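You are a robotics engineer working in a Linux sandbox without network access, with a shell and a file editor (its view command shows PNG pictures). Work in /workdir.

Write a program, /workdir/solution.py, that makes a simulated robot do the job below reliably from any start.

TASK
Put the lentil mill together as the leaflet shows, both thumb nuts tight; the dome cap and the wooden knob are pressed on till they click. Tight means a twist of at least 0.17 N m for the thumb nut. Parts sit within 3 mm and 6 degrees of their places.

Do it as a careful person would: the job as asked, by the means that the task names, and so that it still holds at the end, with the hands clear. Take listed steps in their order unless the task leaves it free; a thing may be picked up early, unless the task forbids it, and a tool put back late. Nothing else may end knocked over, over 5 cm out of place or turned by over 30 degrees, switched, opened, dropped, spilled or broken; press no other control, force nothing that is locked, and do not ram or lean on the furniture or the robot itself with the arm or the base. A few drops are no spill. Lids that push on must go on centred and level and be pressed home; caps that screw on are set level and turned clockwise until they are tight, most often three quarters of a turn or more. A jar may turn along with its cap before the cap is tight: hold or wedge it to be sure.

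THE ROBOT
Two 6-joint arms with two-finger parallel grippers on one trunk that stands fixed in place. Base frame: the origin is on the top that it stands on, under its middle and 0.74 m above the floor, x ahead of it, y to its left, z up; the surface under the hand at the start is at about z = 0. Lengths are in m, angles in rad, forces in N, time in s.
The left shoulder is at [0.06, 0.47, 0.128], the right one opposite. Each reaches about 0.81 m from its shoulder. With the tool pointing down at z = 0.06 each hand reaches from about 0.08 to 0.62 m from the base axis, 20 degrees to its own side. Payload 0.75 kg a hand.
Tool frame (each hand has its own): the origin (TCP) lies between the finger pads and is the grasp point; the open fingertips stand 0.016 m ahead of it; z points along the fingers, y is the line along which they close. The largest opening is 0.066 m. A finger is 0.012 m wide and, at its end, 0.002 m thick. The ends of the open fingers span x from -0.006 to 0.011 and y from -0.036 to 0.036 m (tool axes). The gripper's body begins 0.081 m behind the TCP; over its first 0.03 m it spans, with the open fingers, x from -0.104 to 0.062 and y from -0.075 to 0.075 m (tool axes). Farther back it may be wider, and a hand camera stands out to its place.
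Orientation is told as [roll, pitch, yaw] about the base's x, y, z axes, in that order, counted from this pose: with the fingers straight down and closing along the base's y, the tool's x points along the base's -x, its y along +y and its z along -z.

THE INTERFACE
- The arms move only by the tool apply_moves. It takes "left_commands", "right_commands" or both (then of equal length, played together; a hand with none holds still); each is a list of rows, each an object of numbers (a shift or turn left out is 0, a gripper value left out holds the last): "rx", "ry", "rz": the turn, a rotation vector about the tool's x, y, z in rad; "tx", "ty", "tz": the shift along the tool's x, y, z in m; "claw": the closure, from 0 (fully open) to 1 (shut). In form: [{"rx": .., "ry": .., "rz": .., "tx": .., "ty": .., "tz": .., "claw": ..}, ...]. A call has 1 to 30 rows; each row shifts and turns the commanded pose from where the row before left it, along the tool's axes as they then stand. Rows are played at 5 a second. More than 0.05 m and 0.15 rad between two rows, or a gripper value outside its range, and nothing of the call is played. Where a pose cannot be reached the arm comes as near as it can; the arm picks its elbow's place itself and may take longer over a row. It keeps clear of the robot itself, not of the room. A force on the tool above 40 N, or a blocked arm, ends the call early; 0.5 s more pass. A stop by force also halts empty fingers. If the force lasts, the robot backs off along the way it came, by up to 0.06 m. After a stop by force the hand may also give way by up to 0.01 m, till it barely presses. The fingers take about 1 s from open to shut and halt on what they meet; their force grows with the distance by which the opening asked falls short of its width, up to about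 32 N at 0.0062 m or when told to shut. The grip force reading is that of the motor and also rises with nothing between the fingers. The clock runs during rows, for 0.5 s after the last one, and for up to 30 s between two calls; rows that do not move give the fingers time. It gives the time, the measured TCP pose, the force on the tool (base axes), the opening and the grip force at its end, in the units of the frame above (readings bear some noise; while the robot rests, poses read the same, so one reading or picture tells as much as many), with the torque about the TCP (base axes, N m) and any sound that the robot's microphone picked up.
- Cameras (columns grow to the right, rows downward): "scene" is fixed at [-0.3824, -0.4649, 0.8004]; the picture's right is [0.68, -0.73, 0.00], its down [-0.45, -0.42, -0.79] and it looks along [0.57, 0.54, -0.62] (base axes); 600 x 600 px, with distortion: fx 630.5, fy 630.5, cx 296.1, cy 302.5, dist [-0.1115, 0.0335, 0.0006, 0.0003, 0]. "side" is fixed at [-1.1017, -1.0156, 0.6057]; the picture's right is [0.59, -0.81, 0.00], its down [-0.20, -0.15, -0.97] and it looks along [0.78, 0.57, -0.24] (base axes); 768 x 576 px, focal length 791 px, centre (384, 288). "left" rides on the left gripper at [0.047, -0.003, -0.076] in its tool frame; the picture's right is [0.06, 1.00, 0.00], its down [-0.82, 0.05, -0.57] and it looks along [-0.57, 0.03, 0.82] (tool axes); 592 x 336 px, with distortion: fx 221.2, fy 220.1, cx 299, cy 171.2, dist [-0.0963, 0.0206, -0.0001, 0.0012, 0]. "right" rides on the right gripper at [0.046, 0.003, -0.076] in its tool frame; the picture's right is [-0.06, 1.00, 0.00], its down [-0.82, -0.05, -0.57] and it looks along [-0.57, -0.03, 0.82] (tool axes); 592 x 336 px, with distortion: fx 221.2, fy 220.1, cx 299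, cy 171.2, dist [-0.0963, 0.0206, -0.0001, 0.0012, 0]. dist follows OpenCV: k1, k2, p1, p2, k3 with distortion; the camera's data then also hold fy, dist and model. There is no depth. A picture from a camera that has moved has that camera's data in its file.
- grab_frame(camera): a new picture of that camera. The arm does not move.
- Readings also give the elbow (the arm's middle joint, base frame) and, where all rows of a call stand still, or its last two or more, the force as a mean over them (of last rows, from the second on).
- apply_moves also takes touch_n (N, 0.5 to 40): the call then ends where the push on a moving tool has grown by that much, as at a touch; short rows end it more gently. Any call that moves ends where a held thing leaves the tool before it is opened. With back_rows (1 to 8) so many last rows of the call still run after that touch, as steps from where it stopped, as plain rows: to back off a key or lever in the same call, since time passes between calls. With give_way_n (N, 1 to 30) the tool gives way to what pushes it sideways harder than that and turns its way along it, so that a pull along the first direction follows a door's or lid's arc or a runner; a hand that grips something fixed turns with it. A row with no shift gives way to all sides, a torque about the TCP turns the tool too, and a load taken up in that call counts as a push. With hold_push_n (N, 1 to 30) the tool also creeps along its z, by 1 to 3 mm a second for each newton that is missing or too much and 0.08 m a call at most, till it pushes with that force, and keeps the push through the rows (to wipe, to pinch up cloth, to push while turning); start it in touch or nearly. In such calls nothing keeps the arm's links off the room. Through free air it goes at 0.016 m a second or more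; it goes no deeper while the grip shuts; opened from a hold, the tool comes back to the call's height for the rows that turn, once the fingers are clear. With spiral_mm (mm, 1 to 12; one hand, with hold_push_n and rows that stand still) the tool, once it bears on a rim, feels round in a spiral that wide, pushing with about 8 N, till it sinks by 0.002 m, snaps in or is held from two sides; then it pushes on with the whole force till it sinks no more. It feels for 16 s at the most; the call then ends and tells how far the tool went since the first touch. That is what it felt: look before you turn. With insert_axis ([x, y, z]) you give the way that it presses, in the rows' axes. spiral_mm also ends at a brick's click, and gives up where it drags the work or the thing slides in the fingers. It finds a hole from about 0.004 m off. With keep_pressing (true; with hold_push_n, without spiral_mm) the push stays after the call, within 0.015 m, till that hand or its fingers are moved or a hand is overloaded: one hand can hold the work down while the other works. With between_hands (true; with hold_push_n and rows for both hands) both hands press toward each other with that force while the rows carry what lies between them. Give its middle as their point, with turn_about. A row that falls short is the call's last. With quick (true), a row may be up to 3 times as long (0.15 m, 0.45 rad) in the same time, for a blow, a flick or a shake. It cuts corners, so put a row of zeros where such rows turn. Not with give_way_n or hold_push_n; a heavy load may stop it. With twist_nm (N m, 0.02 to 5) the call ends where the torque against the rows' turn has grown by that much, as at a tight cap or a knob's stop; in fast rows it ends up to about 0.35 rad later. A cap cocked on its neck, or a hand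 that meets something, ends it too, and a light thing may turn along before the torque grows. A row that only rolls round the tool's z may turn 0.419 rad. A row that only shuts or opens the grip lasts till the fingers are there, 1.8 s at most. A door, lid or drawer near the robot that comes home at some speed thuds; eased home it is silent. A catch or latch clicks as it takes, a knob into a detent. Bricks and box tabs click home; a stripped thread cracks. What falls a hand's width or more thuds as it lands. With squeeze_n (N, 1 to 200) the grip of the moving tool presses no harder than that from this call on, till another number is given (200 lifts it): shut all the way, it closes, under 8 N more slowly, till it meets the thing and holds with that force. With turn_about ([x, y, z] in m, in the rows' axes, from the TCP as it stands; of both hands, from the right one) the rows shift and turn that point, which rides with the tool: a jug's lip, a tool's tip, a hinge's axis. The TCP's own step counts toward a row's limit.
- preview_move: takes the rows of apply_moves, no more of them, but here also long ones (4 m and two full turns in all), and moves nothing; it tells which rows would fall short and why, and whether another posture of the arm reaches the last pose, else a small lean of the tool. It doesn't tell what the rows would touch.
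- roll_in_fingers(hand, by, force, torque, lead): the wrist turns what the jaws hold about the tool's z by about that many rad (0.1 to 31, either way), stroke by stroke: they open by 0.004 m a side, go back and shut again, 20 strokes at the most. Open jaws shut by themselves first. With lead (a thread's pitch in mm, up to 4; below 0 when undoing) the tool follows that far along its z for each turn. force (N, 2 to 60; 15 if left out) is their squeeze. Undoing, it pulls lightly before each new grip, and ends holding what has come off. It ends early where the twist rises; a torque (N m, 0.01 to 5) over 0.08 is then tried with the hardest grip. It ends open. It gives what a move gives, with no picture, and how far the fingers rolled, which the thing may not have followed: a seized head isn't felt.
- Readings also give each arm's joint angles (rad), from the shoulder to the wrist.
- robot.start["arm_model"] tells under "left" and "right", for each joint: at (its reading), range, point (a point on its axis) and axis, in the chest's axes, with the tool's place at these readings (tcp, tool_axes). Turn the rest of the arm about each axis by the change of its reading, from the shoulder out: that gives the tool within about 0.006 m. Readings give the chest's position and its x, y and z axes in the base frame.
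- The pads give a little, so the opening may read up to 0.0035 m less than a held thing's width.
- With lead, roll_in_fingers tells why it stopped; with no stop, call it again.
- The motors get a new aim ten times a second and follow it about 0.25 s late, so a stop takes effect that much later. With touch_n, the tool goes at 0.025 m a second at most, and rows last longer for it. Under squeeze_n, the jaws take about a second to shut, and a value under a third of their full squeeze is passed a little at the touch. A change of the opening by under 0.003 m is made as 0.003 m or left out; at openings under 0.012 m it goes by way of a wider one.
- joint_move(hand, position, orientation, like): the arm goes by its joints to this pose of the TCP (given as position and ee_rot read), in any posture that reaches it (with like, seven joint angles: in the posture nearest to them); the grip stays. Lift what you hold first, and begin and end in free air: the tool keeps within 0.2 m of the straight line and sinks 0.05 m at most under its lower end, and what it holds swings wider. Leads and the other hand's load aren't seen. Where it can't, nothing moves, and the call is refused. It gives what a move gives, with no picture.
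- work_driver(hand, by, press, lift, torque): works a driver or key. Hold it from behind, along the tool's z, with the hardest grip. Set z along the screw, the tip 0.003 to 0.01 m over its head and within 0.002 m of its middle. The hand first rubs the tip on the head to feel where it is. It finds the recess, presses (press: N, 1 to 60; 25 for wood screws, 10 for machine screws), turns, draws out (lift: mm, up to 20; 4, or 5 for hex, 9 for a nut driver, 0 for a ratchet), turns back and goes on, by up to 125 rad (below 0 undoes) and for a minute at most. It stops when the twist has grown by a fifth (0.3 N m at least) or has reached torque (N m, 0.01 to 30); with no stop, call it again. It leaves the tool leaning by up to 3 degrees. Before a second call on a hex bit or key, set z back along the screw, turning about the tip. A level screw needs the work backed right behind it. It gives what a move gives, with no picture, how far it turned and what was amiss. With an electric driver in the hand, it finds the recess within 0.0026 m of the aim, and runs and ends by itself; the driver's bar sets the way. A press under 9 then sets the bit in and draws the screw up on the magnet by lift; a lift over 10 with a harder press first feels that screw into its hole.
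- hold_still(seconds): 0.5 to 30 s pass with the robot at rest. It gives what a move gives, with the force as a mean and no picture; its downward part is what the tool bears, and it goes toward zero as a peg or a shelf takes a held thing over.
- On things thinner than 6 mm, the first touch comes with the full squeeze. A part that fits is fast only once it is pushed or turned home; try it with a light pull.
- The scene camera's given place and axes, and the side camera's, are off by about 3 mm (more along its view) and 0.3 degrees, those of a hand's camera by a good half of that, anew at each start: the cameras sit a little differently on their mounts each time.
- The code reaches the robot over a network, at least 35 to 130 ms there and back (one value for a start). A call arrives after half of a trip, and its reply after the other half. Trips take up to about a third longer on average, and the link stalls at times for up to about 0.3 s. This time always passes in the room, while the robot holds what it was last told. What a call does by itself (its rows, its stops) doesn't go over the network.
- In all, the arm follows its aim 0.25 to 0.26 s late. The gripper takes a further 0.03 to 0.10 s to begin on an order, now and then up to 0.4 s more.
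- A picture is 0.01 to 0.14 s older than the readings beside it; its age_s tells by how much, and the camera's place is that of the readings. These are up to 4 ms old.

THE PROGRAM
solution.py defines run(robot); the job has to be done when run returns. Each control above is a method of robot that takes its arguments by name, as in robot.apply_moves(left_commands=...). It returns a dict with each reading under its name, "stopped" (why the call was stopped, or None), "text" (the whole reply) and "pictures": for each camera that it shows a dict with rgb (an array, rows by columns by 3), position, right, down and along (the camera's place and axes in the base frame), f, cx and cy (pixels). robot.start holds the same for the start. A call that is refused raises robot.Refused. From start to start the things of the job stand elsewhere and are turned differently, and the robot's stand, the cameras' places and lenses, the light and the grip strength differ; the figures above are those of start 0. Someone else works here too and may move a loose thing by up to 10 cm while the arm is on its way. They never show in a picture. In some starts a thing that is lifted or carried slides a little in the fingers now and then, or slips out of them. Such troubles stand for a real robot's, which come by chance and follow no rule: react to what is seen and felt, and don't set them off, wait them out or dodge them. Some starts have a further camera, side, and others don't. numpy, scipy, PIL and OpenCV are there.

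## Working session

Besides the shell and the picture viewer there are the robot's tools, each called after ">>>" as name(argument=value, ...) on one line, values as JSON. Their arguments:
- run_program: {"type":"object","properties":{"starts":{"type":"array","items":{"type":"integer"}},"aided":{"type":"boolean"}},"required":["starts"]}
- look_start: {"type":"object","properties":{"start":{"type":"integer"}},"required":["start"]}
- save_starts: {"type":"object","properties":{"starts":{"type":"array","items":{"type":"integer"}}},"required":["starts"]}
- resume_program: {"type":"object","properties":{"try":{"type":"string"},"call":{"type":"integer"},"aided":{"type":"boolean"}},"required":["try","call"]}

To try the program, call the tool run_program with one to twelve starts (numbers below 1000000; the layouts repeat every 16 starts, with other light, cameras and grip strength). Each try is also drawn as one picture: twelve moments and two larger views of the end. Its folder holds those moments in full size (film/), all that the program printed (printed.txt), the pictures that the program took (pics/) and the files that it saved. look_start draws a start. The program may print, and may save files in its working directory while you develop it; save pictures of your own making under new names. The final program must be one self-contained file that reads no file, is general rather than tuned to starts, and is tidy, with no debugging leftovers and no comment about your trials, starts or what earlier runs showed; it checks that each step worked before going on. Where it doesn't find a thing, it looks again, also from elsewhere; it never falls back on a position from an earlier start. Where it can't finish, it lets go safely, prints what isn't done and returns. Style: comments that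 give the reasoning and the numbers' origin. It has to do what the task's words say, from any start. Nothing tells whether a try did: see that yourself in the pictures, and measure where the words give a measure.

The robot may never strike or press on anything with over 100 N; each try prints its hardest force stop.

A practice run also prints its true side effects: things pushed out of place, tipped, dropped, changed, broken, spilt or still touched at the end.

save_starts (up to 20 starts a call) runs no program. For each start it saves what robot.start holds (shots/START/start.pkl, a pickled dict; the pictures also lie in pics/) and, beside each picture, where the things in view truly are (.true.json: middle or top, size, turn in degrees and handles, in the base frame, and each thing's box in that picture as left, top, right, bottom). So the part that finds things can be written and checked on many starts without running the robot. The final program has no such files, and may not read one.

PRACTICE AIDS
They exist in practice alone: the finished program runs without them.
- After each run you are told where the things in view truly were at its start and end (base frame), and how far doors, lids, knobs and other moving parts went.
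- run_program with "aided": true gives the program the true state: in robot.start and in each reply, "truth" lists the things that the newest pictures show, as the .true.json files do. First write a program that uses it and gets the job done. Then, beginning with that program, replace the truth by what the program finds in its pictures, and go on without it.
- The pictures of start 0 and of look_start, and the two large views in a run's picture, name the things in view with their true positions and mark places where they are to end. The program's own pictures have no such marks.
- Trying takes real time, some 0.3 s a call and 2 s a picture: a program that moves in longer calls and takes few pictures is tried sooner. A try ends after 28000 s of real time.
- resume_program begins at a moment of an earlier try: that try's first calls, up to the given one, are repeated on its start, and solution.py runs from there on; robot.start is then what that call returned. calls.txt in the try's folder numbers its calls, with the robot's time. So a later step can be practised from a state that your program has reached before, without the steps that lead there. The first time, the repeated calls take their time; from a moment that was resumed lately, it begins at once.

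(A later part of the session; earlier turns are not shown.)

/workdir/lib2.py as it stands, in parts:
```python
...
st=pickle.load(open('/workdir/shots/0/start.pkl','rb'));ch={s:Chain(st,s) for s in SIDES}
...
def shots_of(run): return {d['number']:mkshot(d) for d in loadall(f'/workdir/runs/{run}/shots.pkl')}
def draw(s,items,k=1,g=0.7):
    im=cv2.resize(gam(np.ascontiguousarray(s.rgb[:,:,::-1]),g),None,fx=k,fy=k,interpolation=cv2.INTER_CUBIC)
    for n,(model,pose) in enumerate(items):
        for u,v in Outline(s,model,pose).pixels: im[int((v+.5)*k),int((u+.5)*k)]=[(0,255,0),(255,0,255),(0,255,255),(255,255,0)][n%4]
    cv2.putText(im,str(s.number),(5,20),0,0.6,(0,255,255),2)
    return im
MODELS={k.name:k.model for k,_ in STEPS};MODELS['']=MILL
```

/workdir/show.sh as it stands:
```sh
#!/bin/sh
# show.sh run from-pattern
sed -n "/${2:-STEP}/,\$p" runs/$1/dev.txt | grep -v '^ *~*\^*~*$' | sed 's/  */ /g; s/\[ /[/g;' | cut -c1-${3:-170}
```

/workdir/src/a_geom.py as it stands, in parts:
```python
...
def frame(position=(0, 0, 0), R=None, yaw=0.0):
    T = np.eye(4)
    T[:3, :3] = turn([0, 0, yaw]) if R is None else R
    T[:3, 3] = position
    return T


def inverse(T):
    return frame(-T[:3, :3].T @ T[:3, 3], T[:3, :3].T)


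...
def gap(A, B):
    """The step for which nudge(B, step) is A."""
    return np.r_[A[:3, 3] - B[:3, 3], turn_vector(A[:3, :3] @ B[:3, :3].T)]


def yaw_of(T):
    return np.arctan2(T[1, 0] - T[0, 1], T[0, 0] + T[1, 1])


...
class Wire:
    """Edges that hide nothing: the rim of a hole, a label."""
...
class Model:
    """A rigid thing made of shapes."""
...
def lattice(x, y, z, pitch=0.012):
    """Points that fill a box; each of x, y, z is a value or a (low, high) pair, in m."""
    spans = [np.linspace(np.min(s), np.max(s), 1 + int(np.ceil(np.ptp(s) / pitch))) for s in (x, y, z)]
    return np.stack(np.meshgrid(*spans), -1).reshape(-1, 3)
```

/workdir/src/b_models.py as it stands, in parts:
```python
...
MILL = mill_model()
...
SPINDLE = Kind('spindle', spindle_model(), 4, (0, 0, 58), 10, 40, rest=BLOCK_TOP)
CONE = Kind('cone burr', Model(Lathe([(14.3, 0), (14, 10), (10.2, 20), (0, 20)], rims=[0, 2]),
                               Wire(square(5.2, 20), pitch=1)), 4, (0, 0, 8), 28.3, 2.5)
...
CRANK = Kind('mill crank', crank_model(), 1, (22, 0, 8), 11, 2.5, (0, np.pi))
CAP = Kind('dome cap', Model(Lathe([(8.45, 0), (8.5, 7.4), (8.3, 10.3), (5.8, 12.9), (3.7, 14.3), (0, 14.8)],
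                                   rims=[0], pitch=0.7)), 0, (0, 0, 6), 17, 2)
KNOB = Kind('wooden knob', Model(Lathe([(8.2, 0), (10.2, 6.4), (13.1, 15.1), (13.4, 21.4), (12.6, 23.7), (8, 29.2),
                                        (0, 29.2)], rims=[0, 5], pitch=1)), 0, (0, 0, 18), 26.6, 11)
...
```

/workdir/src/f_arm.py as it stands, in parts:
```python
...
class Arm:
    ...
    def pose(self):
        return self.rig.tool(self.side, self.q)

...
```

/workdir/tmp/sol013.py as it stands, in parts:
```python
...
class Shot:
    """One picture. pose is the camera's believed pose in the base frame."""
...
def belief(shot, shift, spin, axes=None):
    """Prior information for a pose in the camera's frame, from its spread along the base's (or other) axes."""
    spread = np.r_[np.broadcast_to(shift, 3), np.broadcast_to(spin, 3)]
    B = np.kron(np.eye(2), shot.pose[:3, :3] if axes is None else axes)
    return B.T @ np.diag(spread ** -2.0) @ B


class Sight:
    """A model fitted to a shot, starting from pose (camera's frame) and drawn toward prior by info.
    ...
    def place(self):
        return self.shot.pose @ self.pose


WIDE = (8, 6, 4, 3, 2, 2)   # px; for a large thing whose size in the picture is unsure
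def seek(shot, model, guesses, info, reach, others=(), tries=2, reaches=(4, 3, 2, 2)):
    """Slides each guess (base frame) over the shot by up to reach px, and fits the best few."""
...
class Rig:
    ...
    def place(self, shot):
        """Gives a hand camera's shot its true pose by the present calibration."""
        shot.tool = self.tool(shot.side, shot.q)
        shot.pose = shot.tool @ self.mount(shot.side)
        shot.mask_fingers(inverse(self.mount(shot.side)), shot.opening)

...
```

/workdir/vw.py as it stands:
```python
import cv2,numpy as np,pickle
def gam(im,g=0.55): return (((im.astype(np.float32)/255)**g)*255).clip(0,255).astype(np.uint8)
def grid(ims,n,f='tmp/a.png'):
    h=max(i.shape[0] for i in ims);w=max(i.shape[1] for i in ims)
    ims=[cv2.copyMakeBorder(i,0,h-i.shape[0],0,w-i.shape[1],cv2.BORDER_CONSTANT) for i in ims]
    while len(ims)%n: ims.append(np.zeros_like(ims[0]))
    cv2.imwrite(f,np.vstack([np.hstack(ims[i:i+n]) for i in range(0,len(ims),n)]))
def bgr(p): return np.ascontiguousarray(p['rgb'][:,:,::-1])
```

```bash
cd /workdir && export OPENBLAS_NUM_THREADS=1 && python3 - <<'E'
p='src/b_models.py';s=open(p).read()
s=s.replace("[(8.45, 0), (8.5, 7.4), (8.3, 10.3), (5.8, 12.9), (3.7, 14.3), (0, 14.8)]","[(8.5, 0), (8.5, 8.6), (8, 10.4), (6.8, 12.8), (3.8, 14.5), (0, 15)]")
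s=s.replace("(13.1, 15.1), (13.4, 21.4), (12.6, 23.7), (8, 29.2)","(13.1, 14.7), (13.4, 21.6), (12, 23.7), (8, 29.2)")
s=s.replace("[(14.3, 0), (14, 10), (10.2, 20), (0, 20)]","[(14, 0), (14, 10), (10.2, 20), (0, 20)]")
open(p,'w').write(s)
E
cat > t4.py <<'E'
from lib2 import *
import json
def truth_of(n):
    out={}
    for f in glob.glob(f'/workdir/shots/{n}/pics/*.true.json'):
        for t in json.load(open(f))['things']: out[t['name'],tuple(t['centre'])]=t
    return list(out.values())
im=np.full((900,800,3),255,np.uint8)
names=sorted({t['name'] for n in range(16) for t in truth_of(n)});print(names)
P={}
for n in range(16):
    T=truth_of(n);st=pickle.load(open(f'/workdir/shots/{n}/start.pkl','rb'))
    tg=[t for t in T if 'tape' in t['name']];lf=[t for t in T if 'leaflet' in t['name']]
    sc=Shot(st['pictures']['scene'])
    s=seek(sc,MILL,[frame(p,yaw=0) for p in lattice((0.28,0.42),(-0.02,0.26),0,0.05)],belief(sc,(1,1,1e-4),(1e-4,1e-4,0.2)),22,(),6,WIDE)
    m=s.place[:3,3];print(n,m[:2]*1e3,round(s.score,2),[ (t['name'][:4],t['centre'][:2],t['yaw']) for t in tg+lf],np.round(st['left_position'],2),np.round(st['right_position'],2),'side' in st['pictures'])
    for t in T:
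        if t['name'] in MODELS: P.setdefault(t['name'],[]).append(np.r_[t['centre'][:2],t['centre'][1]-m[1]])
for k,v in P.items(): v=np.array(v);print(k,len(v),v.min(0),v.max(0))
E
python3 t4.py
```

```text
['brown carton left bottom flap', 'brown carton left wall', 'cone burr', 'cress seed box', 'dome cap', 'flour drawer', 'hopper', 'mill crank', 'mill leaflet', 'mung bean box', 'red pepper tin', 'red tape gun', 'ring burr', 'spacer collar', 'spindle', 'spindle block', 'thumb nut', 'wheat box', 'wooden knob']
0 [345.376 122.365] 0.7 [] [0.29 0.42 0.35] [ 0.3  -0.47  0.32] True
1 [349.171  72.358] 0.66 [('red ', [0.364, -0.365], 0.0), ('mill', [0.587, 0.139], -91.0)] [0.3 0.2 0.3] [ 0.34 -0.08  0.25] True
2 [340.53   62.002] 0.57 [('red ', [0.364, -0.365], 0.0), ('mill', [0.591, 0.018], -98.0)] [0.3  0.18 0.25] [ 0.34 -0.09  0.25] True
3 [345.845  71.448] 0.69 [('red ', [0.364, -0.365], 0.0)] [0.31 0.28 0.31] [ 0.3  -0.47  0.32] True
4 [349.012  80.252] 0.66 [('red ', [0.364, -0.365], 0.0), ('mill', [0.584, 0.121], -89.0)] [0.29 0.2  0.28] [ 0.34 -0.08  0.25] True
5 [346.439  73.034] 0.71 [('red ', [0.364, -0.365], 0.0), ('mill', [0.62, 0.122], -89.0)] [0.31 0.16 0.25] [ 0.33 -0.11  0.25] True
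6 [344.292  64.878] 0.59 [('red ', [0.364, -0.365], 0.0), ('mill', [0.616, 0.02], -89.0)] [0.29 0.2  0.31] [ 0.34 -0.08  0.25] True
7 [335.504  74.64 ] 0.63 [('red ', [0.364, -0.365], 0.0), ('mill', [0.604, 0.087], -84.0)] [0.28 0.21 0.28] [ 0.29 -0.03  0.25] True
8 [346.829 179.375] 0.65 [] [0.35 0.48 0.33] [ 0.3  -0.47  0.32] True
9 [347.673  67.974] 0.65 [('red ', [0.364, -0.365], 0.0), ('mill', [0.568, -0.019], -92.0)] [0.35 0.32 0.28] [ 0.29 -0.03  0.25] True
10 [356.488  76.894] 0.63 [('red ', [0.364, -0.365], 0.0), ('mill', [0.616, 0.153], -90.0)] [0.34 0.25 0.25] [ 0.34 -0.1   0.25] True
11 [350.662  70.291] 0.65 [('red ', [0.364, -0.365], 0.0), ('mill', [0.585, 0.06], -92.0)] [0.34 0.25 0.25] [ 0.33 -0.11  0.25] True
12 [346.296  70.013] 0.63 [('red ', [0.364, -0.365], 0.0), ('mill', [0.594, 0.085], -94.0)] [0.31 0.28 0.28] [ 0.29 -0.03  0.25] True
13 [343.271  64.471] 0.51 [('red ', [0.364, -0.365], 0.0), ('mill', [0.625, 0.099], -88.0)] [0.32 0.16 0.25] [ 0.32 -0.15  0.25] True
14 [345.271 127.378] 0.66 [] [0.33 0.26 0.28] [ 0.3  -0.47  0.32] True
15 [349.244  65.767] 0.67 [('red ', [0.364, -0.365], 0.0), ('mill', [0.595, 0.098], -87.0)] [0.34 0.25 0.25] [ 0.3  -0.47  0.32] True
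flour drawer 16 [0.154 0.134 0.048] [0.411 0.301 0.229]
spindle 16 [ 0.288 -0.132 -0.202] [ 0.463 -0.009 -0.136]
cone burr 16 [ 0.136 -0.251 -0.321] [0.462 0.238 0.172]
ring burr 16 [ 0.089 -0.258 -0.329] [ 0.449  0.17  -0.009]
hopper 16 [0.231 0.299 0.218] [0.475 0.438 0.366]
spacer collar 16 [ 0.122 -0.27  -0.35 ] [0.47  0.25  0.173]
mill crank 16 [ 0.148 -0.261 -0.331] [0.526 0.097 0.003]
thumb nut 32 [ 0.17  -0.114 -0.191] [0.49  0.484 0.363]
dome cap 16 [ 0.095 -0.243 -0.327] [0.542 0.135 0.055]
wooden knob 16 [ 0.052 -0.251 -0.342] [ 0.468  0.122 -0.035]
```

```bash
cd /workdir && export OPENBLAS_NUM_THREADS=1 && cat > t5.py <<'E'
from lib2 import *
S=shots_of('018_start8');ims=[draw(S[n],[],1) for n in list(S)[1:17]]
grid([cv2.resize(i,None,fx=0.8,fy=0.8,interpolation=cv2.INTER_AREA) for i in ims],4)
E
python3 t5.py; head -22 runs/018_start8/dev.txt | cut -c1-150
```

```text
   #2 mill 0.54 876 [ -6.  -28.2  -6.9 -36.1  54.4 -19.7] 
   #3 mill 0.62 763 [ 0.3 -0.2 -0.1 -1.5  2.8  1.6] 
   #4 mill 0.57 917 [ 0.7 -1.  -0.3 -1.6  3.5  1.1] 
   #5 mill 0.61 819 [ 0.3  0.6  0.4  0.6 -0.3 -3.5] 
   #6 mill 0.55 802 [ 0.3 -0.2  0.8 -1.1 -1.4  0. ] 
   #7 mill 0.79 731 [  0.2  -9.5  -0.8  -8.5 -43.  -94.9] 
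   #8 mill 0.79 742 [ 0.8  0.1  0.1 -5.1 -1.7 -0.5] 
   #9 mill 0.76 859 [-0.2 -3.2  2.3 -8.1  2.1  3. ] 
   #10 mill 0.76 909 [ 0.2 -0.5 -0.7 -7.   3.4 -0.8] 
   #11 mill 0.78 721 [-0.3 -0.9  0.2 -8.2  9.8 -2.5] 
   #12 mill 0.75 670 [-0.9 -0.9 -0.1 -7.4 11.2 -0.6] 
   #13 mill 0.72 590 [-0.5 -0.3  0.1 -3.   8.1 -1.6] 
   #14 mill 0.76 596 [-1.  -0.   0.4 -0.8  6.4 -1.4] 
rig [-2.  -0.2  1.   1.7  1.5  4. ] [ 1.8  0.3  0.1 -1.9 -3.2 -0.5] [ 0.6 -0.5 -3.3] [0.5 0.1 1.5] [342.3 175.9  -0.1] 11
   CHECK flour drawer 46
  shift left 0.01 [220.  60.]
   #15 loose 0.51 154 [179.  123.    0.9] -169  T[181, 122, 15] -169 0
   #16 loose 0.62 152 [179.1 123.2   1.1] -169  T[181, 122, 15] -169 0
   at grip [ 0.4 -0.9  1.5] [-4.7 -2.5  1.1]
   opening 24.9 26.6 33.2
   #17 held 0.62 100 [178.5 123.4   1.5] -169 [ 0.4  0.2 -0.4  0.6 -1.7  0.2] T[181, 122, 15] -169 0
   set down [ 0.6 -0.5 -2.  -1.3 -0.2  1.2]
```

View /workdir/tmp/a.png

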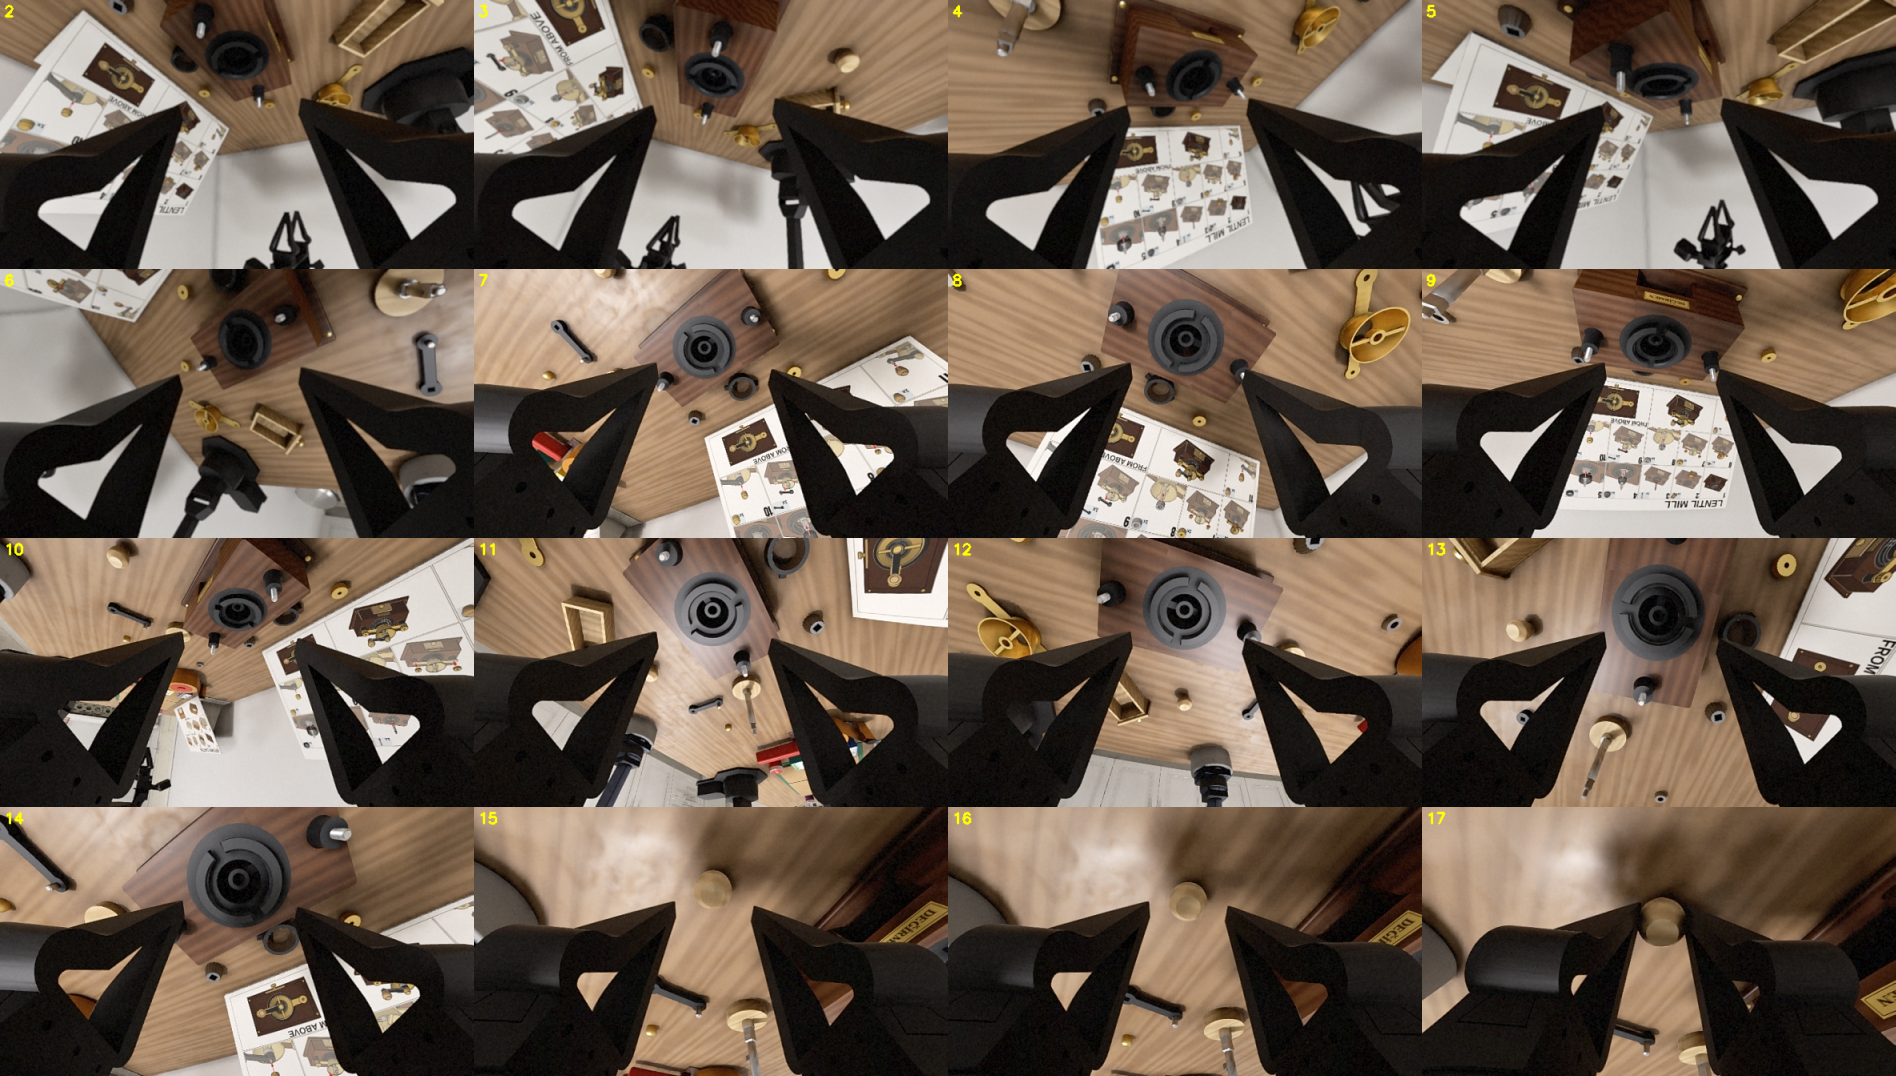

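```bash
cd /workdir && export OPENBLAS_NUM_THREADS=1 && cat > t5.py <<'E'
from lib2 import *
import json,time
def truth_of(n):
    out={}
    for f in glob.glob(f'/workdir/shots/{n}/pics/*.true.json'):
        for t in json.load(open(f))['things']: out[t['name'],tuple(t['centre'])]=t
    return list(out.values())
LEAF=Model(Wire([(0,-210,0),(0,210,0),(186,210,265),(186,-210,265)],pitch=6))
ims=[]
for n in range(16):
    T=truth_of(n);st=pickle.load(open(f'/workdir/shots/{n}/start.pkl','rb'));lf=[t for t in T if 'leaflet' in t['name']]
    sc=Shot(st['pictures']['scene']);t0=time.time()
    s=seek(sc,LEAF,[frame(p,yaw=y) for p in lattice((0.44,0.58),(-0.1,0.3),0,0.05) for y in np.linspace(-0.2,0.2,9)],belief(sc,(1,1,2e-3),(0.005,0.02,0.2)),22,(),8,WIDE)
    c=(s.place@frame((0.0965,0,0)))[:3,3]
    print(n,round(time.time()-t0,1),round(s.score,2),c*1e3,round(np.degrees(yaw_of(s.place))-90),[(t['centre'],t['size'],t['yaw']) for t in lf])
    ims.append(cv2.resize(draw(sc,[(LEAF,s.pose)],1) if not setattr(sc,'number',n) else 0,None,fx=1,fy=1))
grid(ims[:6],3)
E
python3 t5.py
```

```text
0 1.2 0.54 [555.389  69.655   4.162] -98 []
1 1.5 0.53 [593.849 143.731  12.557] -90 [([0.587, 0.139, 0.133], [0.42, 0.193, 0.265], -91.0)]
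2 1.3 0.54 [623.41   80.84    6.522] -95 [([0.591, 0.018, 0.133], [0.42, 0.193, 0.265], -98.0)]
3 1.2 0.76 [610.313  14.398   7.866] -90 []
4 1.4 0.49 [589.53  134.367  11.454] -88 [([0.584, 0.121, 0.133], [0.42, 0.193, 0.265], -89.0)]
5 1.3 0.53 [622.39  128.743  12.05 ] -88 [([0.62, 0.122, 0.133], [0.42, 0.193, 0.265], -89.0)]
6 1.2 0.9 [613.236  16.924   9.701] -89 [([0.616, 0.02, 0.133], [0.42, 0.193, 0.265], -89.0)]
7 1.3 0.53 [650.019 124.256   4.086] -84 [([0.604, 0.087, 0.133], [0.42, 0.193, 0.265], -84.0)]
8 1.3 0.61 [593.492 235.125   5.558] -94 []
9 1.3 0.59 [569.481  -9.686   4.581] -92 [([0.568, -0.019, 0.133], [0.42, 0.193, 0.265], -92.0)]
10 1.4 0.6 [604.221 149.887   5.703] -91 [([0.616, 0.153, 0.133], [0.42, 0.193, 0.265], -90.0)]
11 1.5 0.51 [591.614  61.772  13.348] -91 [([0.585, 0.06, 0.133], [0.42, 0.193, 0.265], -92.0)]
12 1.2 0.43 [616.374 125.869   4.746] -91 [([0.594, 0.085, 0.133], [0.42, 0.193, 0.265], -94.0)]
13 1.2 0.54 [603.852  79.249   6.397] -88 [([0.625, 0.099, 0.133], [0.42, 0.193, 0.265], -88.0)]
14 1.2 0.63 [593.5   145.344   5.524] -88 []
15 1.2 0.65 [600.545  95.416  10.219] -87 [([0.595, 0.098, 0.133], [0.42, 0.193, 0.265], -87.0)]
```

```bash
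cd /workdir && export OPENBLAS_NUM_THREADS=1 && cat > t6.py <<'E'
exec(open('t5.py').read().split('LEAF=')[0])
D=[]
for n in range(16):
    T=truth_of(n);st=pickle.load(open(f'/workdir/shots/{n}/start.pkl','rb'));lf=[t for t in T if 'leaflet' in t['name']]
    if lf:
        sc=Shot(st['pictures']['scene']);sc.number=n;t=lf[0];D.append((sc,inverse(sc.pose)@frame([*t['centre'][:2],0],yaw=np.radians(t['yaw']+90))@frame((-0.0965,0,0))))
def f(p): return Model(Wire([(p[0],-p[4],p[1]),(p[0],p[4],p[1]),(p[2],p[4],p[3]),(p[2],-p[4],p[3])],pitch=6))
ims=[draw(s,[(f([0,0,186,265,210]),P)],2,1)[:1100,300:] for s,P in [D[i] for i in(0,1,4,5)]]
grid(ims,2)
E
python3 t6.py
```

```text
(no output)
```

View /workdir/tmp/a.png

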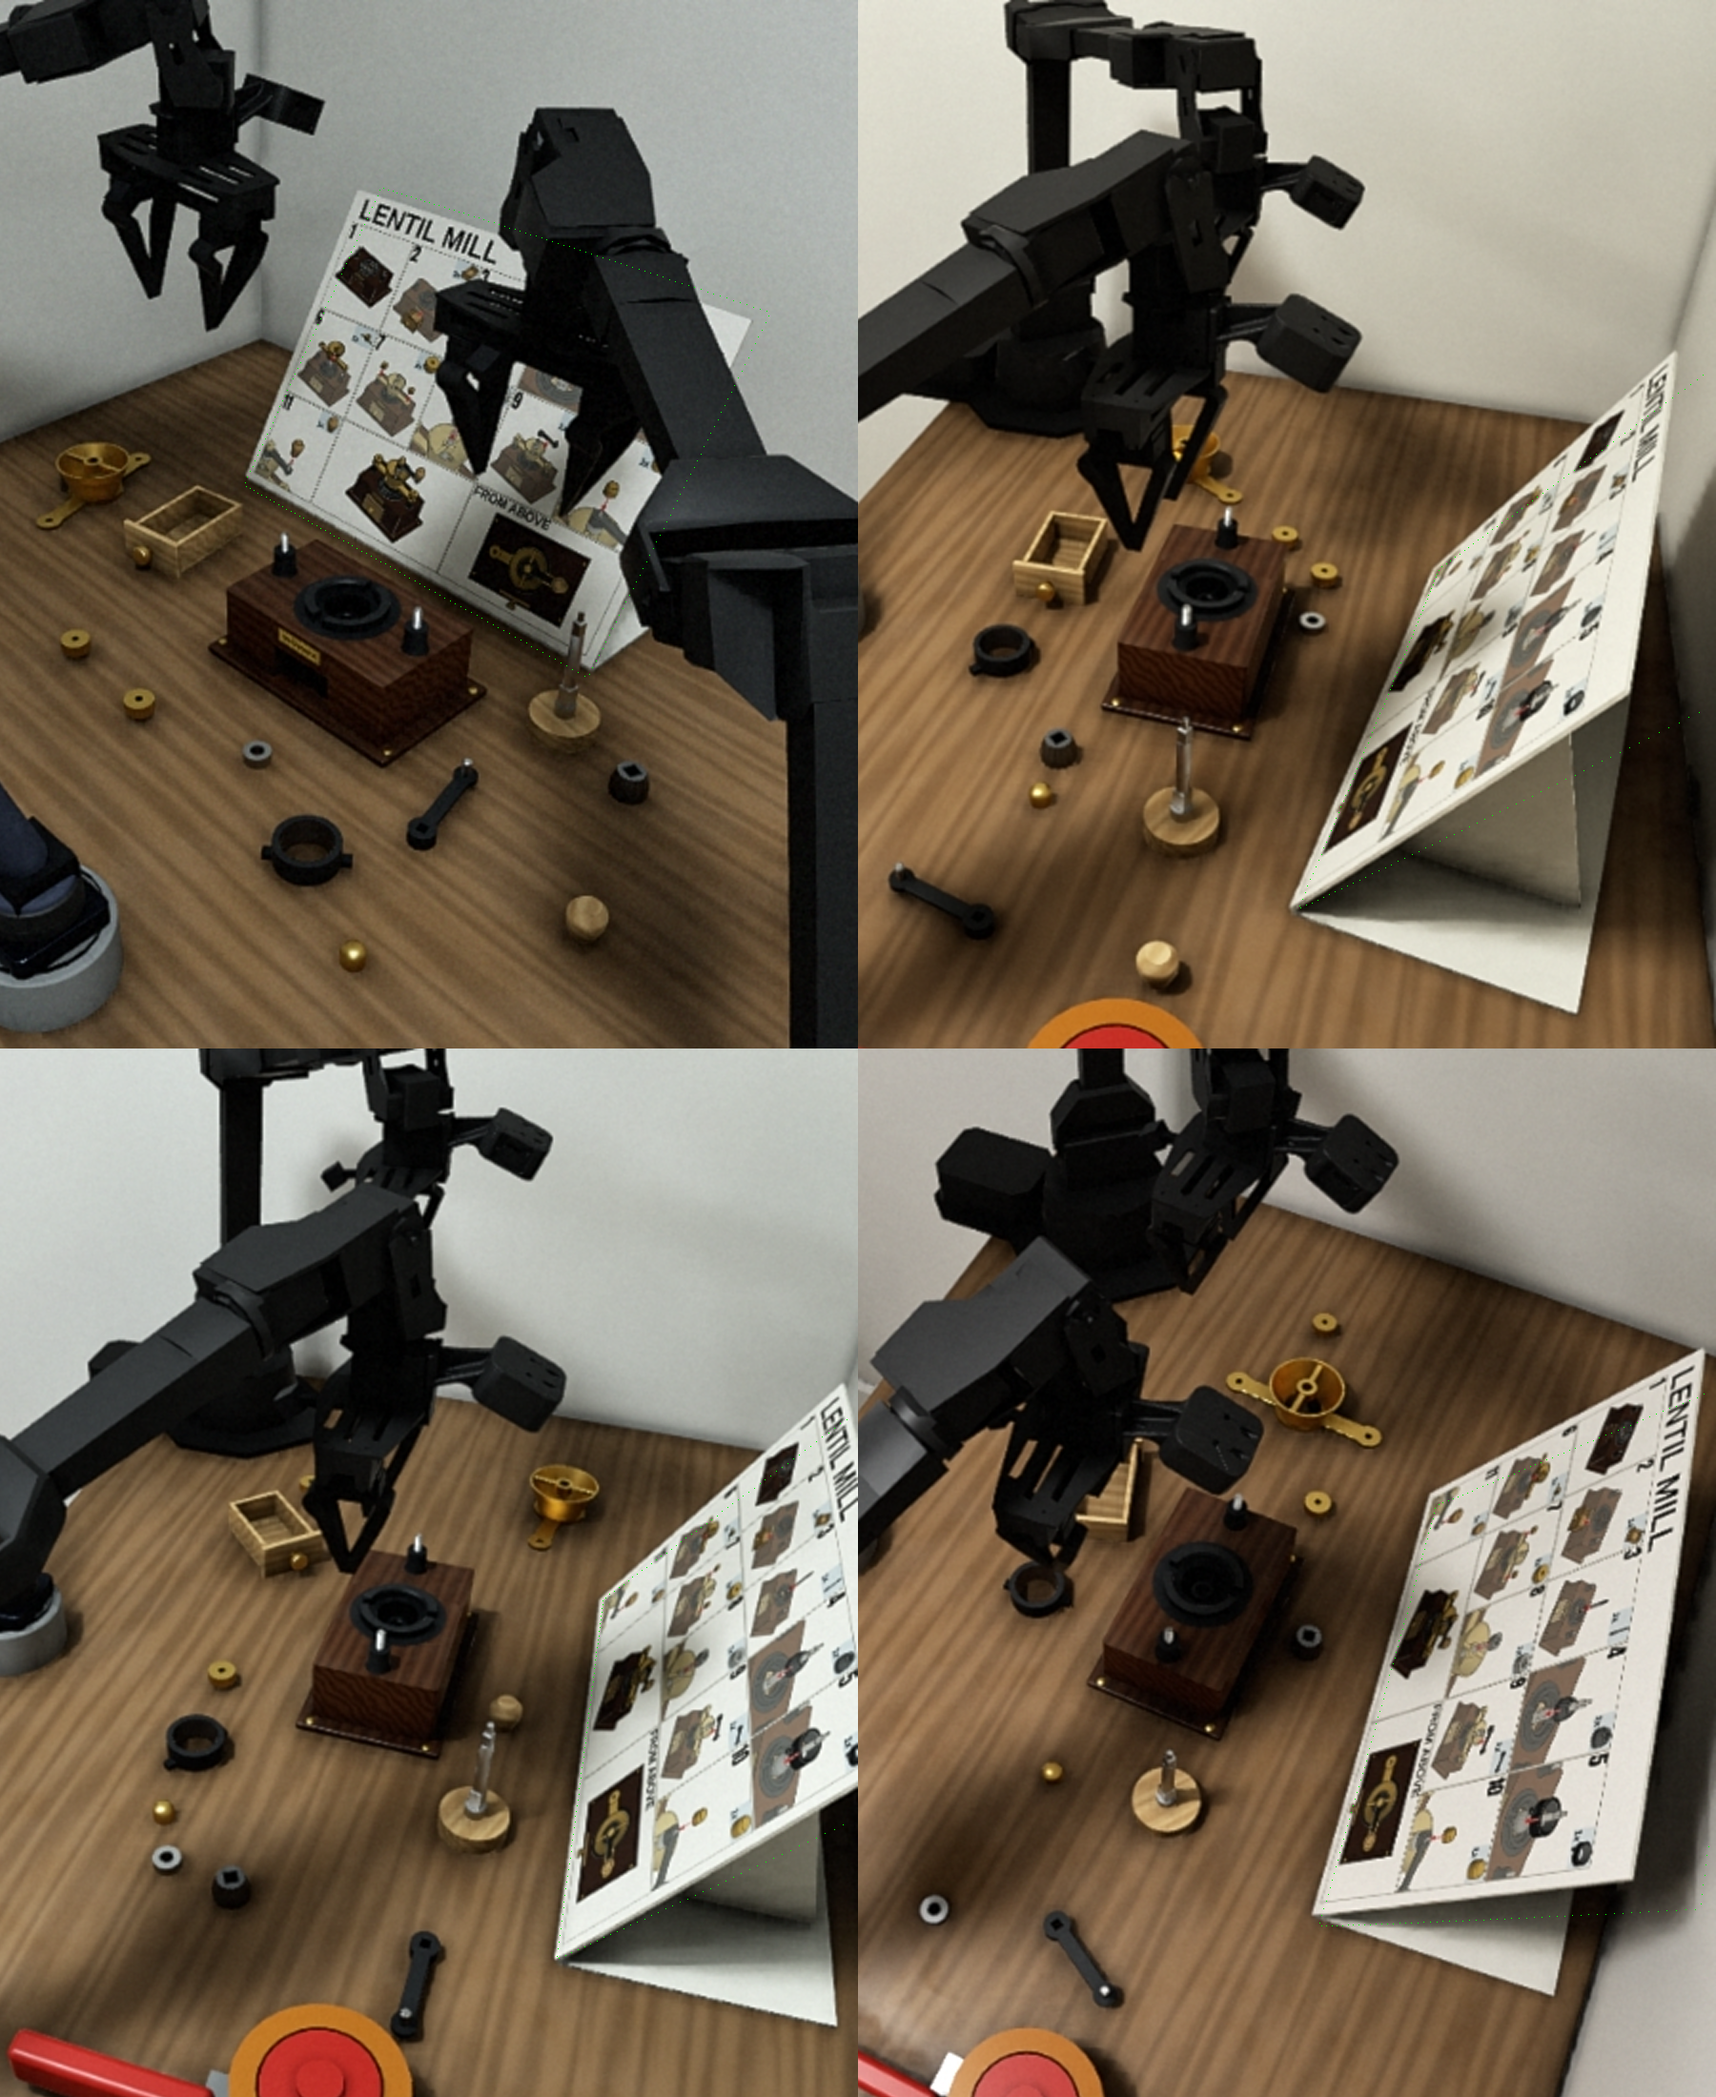

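```bash
cd /workdir && export OPENBLAS_NUM_THREADS=1 && cat >> t6.py <<'E'
p=np.array([0,2,138,264,210.]);poses=[seek(s,f(p),[s.pose@P],belief(s,0.003,0.005),5,reaches=WIDE).pose for s,P in D]
def ev(p): return np.mean([Sight(s,f(p),Q,belief(s,0.003,0.005),P,reaches=(6,4,3,2,2)).score for (s,P),Q in zip(D,poses)])
best=ev(p)
for step in(4,2,1):
    for i in range(5):
        for sg in(1,-1):
            while 1:
                q=p.copy();q[i]+=sg*step;v=ev(q)
                if v>best+0.0005: p,best=q,v
                else: break
    print(step,best,p)
for (sc,P) in D:
    s=seek(sc,f(p),[frame(q,yaw=y) for q in lattice((0.44,0.58),(-0.1,0.3),0,0.05) for y in np.linspace(-0.2,0.2,9)],belief(sc,(1,1,2e-3),(0.005,0.005,0.2)),22,(),8,WIDE)
    print(sc.number,round(s.score,2),gap(s.place,sc.pose@P)*1e3)
E
python3 t6.py
```

```text
4 0.7665466627939393 [ -8.   2. 150. 260. 214.]
2 0.7996902949509108 [ -6.   0. 150. 260. 212.]
1 0.8208907462639915 [ -4.  -1. 150. 260. 212.]
1 0.65 [11.394  4.685  4.921  2.797 -7.749 -1.048]
2 0.89 [-2.651 -5.93   1.922 -3.079 -6.127  1.211]
4 0.71 [10.062 12.485  4.998  3.619 -3.155 -0.239]
5 0.67 [ 8.359  7.826  3.665  1.019 -6.137  0.902]
6 0.91 [ 1.827  0.215 -1.149 -0.147 -5.434  5.916]
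7 0.93 [-5.289  6.897  4.826  1.797  2.343  3.174]
9 0.84 [ 5.25   2.24  -0.441 -6.153 -2.18  -8.361]
10 0.81 [ 20.923  10.62    0.654   3.943  -4.34  -10.338]
11 0.78 [12.55   0.836  3.545  0.939 -2.792 10.051]
12 0.93 [ 4.458  3.357  1.623  0.36  -5.518  4.957]
13 0.92 [ 2.997 -2.723  1.571 -0.375 -2.441 -5.168]
15 0.93 [11.896  0.743 -0.72  -3.478 -6.128 -4.37 ]
```

```bash
cd /workdir; for r in 018_start2 017_start5 017_start8; do echo == $r; ./show.sh $r "STEP flour" 150 | sed '/STEP spindle/,$d' | grep -E "ledge|fed|jam|knob|home|!!" | cut -c1-110; done
```

```text
== 018_start2
 on ledge [-91.6 -1.6 2.8 -7. 41.6 -0.4] [-0.8 3.6 3.3] dr[236,68,28]-90/1
 fed [-88.4 -1.5 0.5] [0. 0. 0.8] [-10.7 12.3 2.4]
 jam dr[238,67,27]-91/1
 fed [-88.7 -0.7 -0.8] [0. 0.9 -1. ] [-8.3 11.8 2.9]
 jam dr[238,68,26]-90/1
 fed [-88.8 -4.4 -0.8] [0. -2.1 0.2] [-8.4 10.4 2.1]
 jam dr[238,64,26]-91/1
 fed [-80.6 1.4 0.3] [0. 2.2 1.7] [-4.9 9. -0.4]
 fed [-69. 0.5 -0.3] [0. 1.4 1.7] [-5.1 7.8 -1. ]
 fed [-58. 0.4 -1. ] [0. 1.1 1.7] [-5.2 8.1 -1.5]
 fed [-45. 0.4 -0.7] [0. 0.8 1.7] [-7.8 9.1 -0.8]
 on knob [0.2 -1.3 -0.5 -7.6 -3.1 -1. ] 15.4
 fed [-45.6 -1.2 -1.4] [0. 0. 0.8] [-10.8 11.6 1.6]
 jam dr[281,69,26]-89/4
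 fed [-45.7 -1.6 -1.4] [0. 0.9 -1. ] [-7.8 9.6 2.4]
 jam dr[281,69,26]-88/3
 fed [-45.7 -2.4 -1.4] [0. -2.1 0.2] [-8.3 13.2 1.9]
 jam dr[281,68,26]-87/3
 fed [-46. -0.3 0.4] [0. 2.2 1.7] [-8.1 9.2 0.6]
 jam dr[281,69,27]-88/2
 fed [-48.9 -1.9 -2. ] [0. -0.5 -2.8] [-9.5 13.8 4.6]
 jam dr[278,68,26]-88/4
 fed [-41.9 -1.9 0.3] [0. -1.5 2.4] [-6.5 11.4 0.2]
 fed [-35. -1.4 0.8] [0. -0.3 2.4] [-8.1 11.7 1. ]
 fed [-24. -0.9 1.3] [0. 0.5 2.4] [-4.9 8.2 0.3]
 fed [-15.1 -0.4 1.4] [0. 1. 2.4] [-6.8 8.9 1.5]
 fed [-0.5 -0. 1.3] [0. 1.3 2.4] [-9.4 12.7 2.3]
 home dr[326,69,27]-89/0
== 017_start5
 on ledge [-90.6 -2.6 1.3 -8. 7.2 -3.8] [-2.5 4.4 0.1]
 fed -77.575 [-80.1 -2. 1.8] [0. 0. 0.] [-4.1 6.4 0.3]
 fed -67.066 [-69.7 -1.1 0.6] [0. 1.2 -0.8] [-4.1 6.3 2.4]
 fed -56.724 [-60.4 -1.4 0.7] [0. 1.9 -0.8] [-4.7 6.1 -0.8]
 fed -47.393 [-52. -1.1 0.9] [0. 2.7 -0.9] [-5.1 5.6 1.7]
 fed -39.007 [-41.5 -1.1 0.9] [0. 3. -1.2] [-5.3 5.6 1.1]
 fed -35.0 [-39. -1.1 1. ] [0. 3. -1.4] [-4.5 5.8 0.2]
 on knob [0. 0.8 -1.4 -4.1 -2.6 -0. ] 15.3
 fed -25.734 [-26.7 -1.3 0.8] [0. 0. 0.] [-3.8 7.8 -0.2]
 fed -13.726 [-18. -1.5 0.3] [0. 0.8 -0.2] [-5.3 6.4 0.2]
 fed -4.981 [-11.9 -2. 0.5] [0. 1.7 -0.1] [-6.2 7.1 0.3]
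 fed 7.0 [0. -2.1 0.8] [0. 2.9 -0.1] [-5.7 4.9 -0.8]
== 017_start8
 on ledge [-90.9 -1.9 1.1 -4.4 10.8 -2.5] [-0.1 1.6 5.6]
 fed -77.911 [-79.8 -1.5 0.8] [0. 0. 0.] [-4.3 5.4 0.4]
 fed -66.828 [-68.3 -1.5 0.6] [0. 0.9 -0.2] [-4.5 6. 1.4]
 fed -55.271 [-58.1 -0.9 0.6] [0. 1.8 -0.3] [-4.9 4.7 0.2]
 fed -45.096 [-47.7 -0.8 0.7] [0. 2.3 -0.4] [-4.6 3.8 1.5]
 fed -35.0 [-38.6 -0.3 0.4] [0. 2.8 -0.5] [-5. 3.6 1.3]
 on knob [-0.4 0.1 -0.5 0.2 0.4 7.6] 15.3
 fed -25.44 [-26.2 -1. 0.6] [0. 0. 0.] [-5. 4.1 1.3]
 fed -13.236 [-14. -0.6 0.4] [0. 0.6 -0.1] [-5.1 5.2 0.5]
 fed 7.0 [2.8 -0.6 0.3] [0. 1. 0.] [-7.8 6.6 2.7]
```

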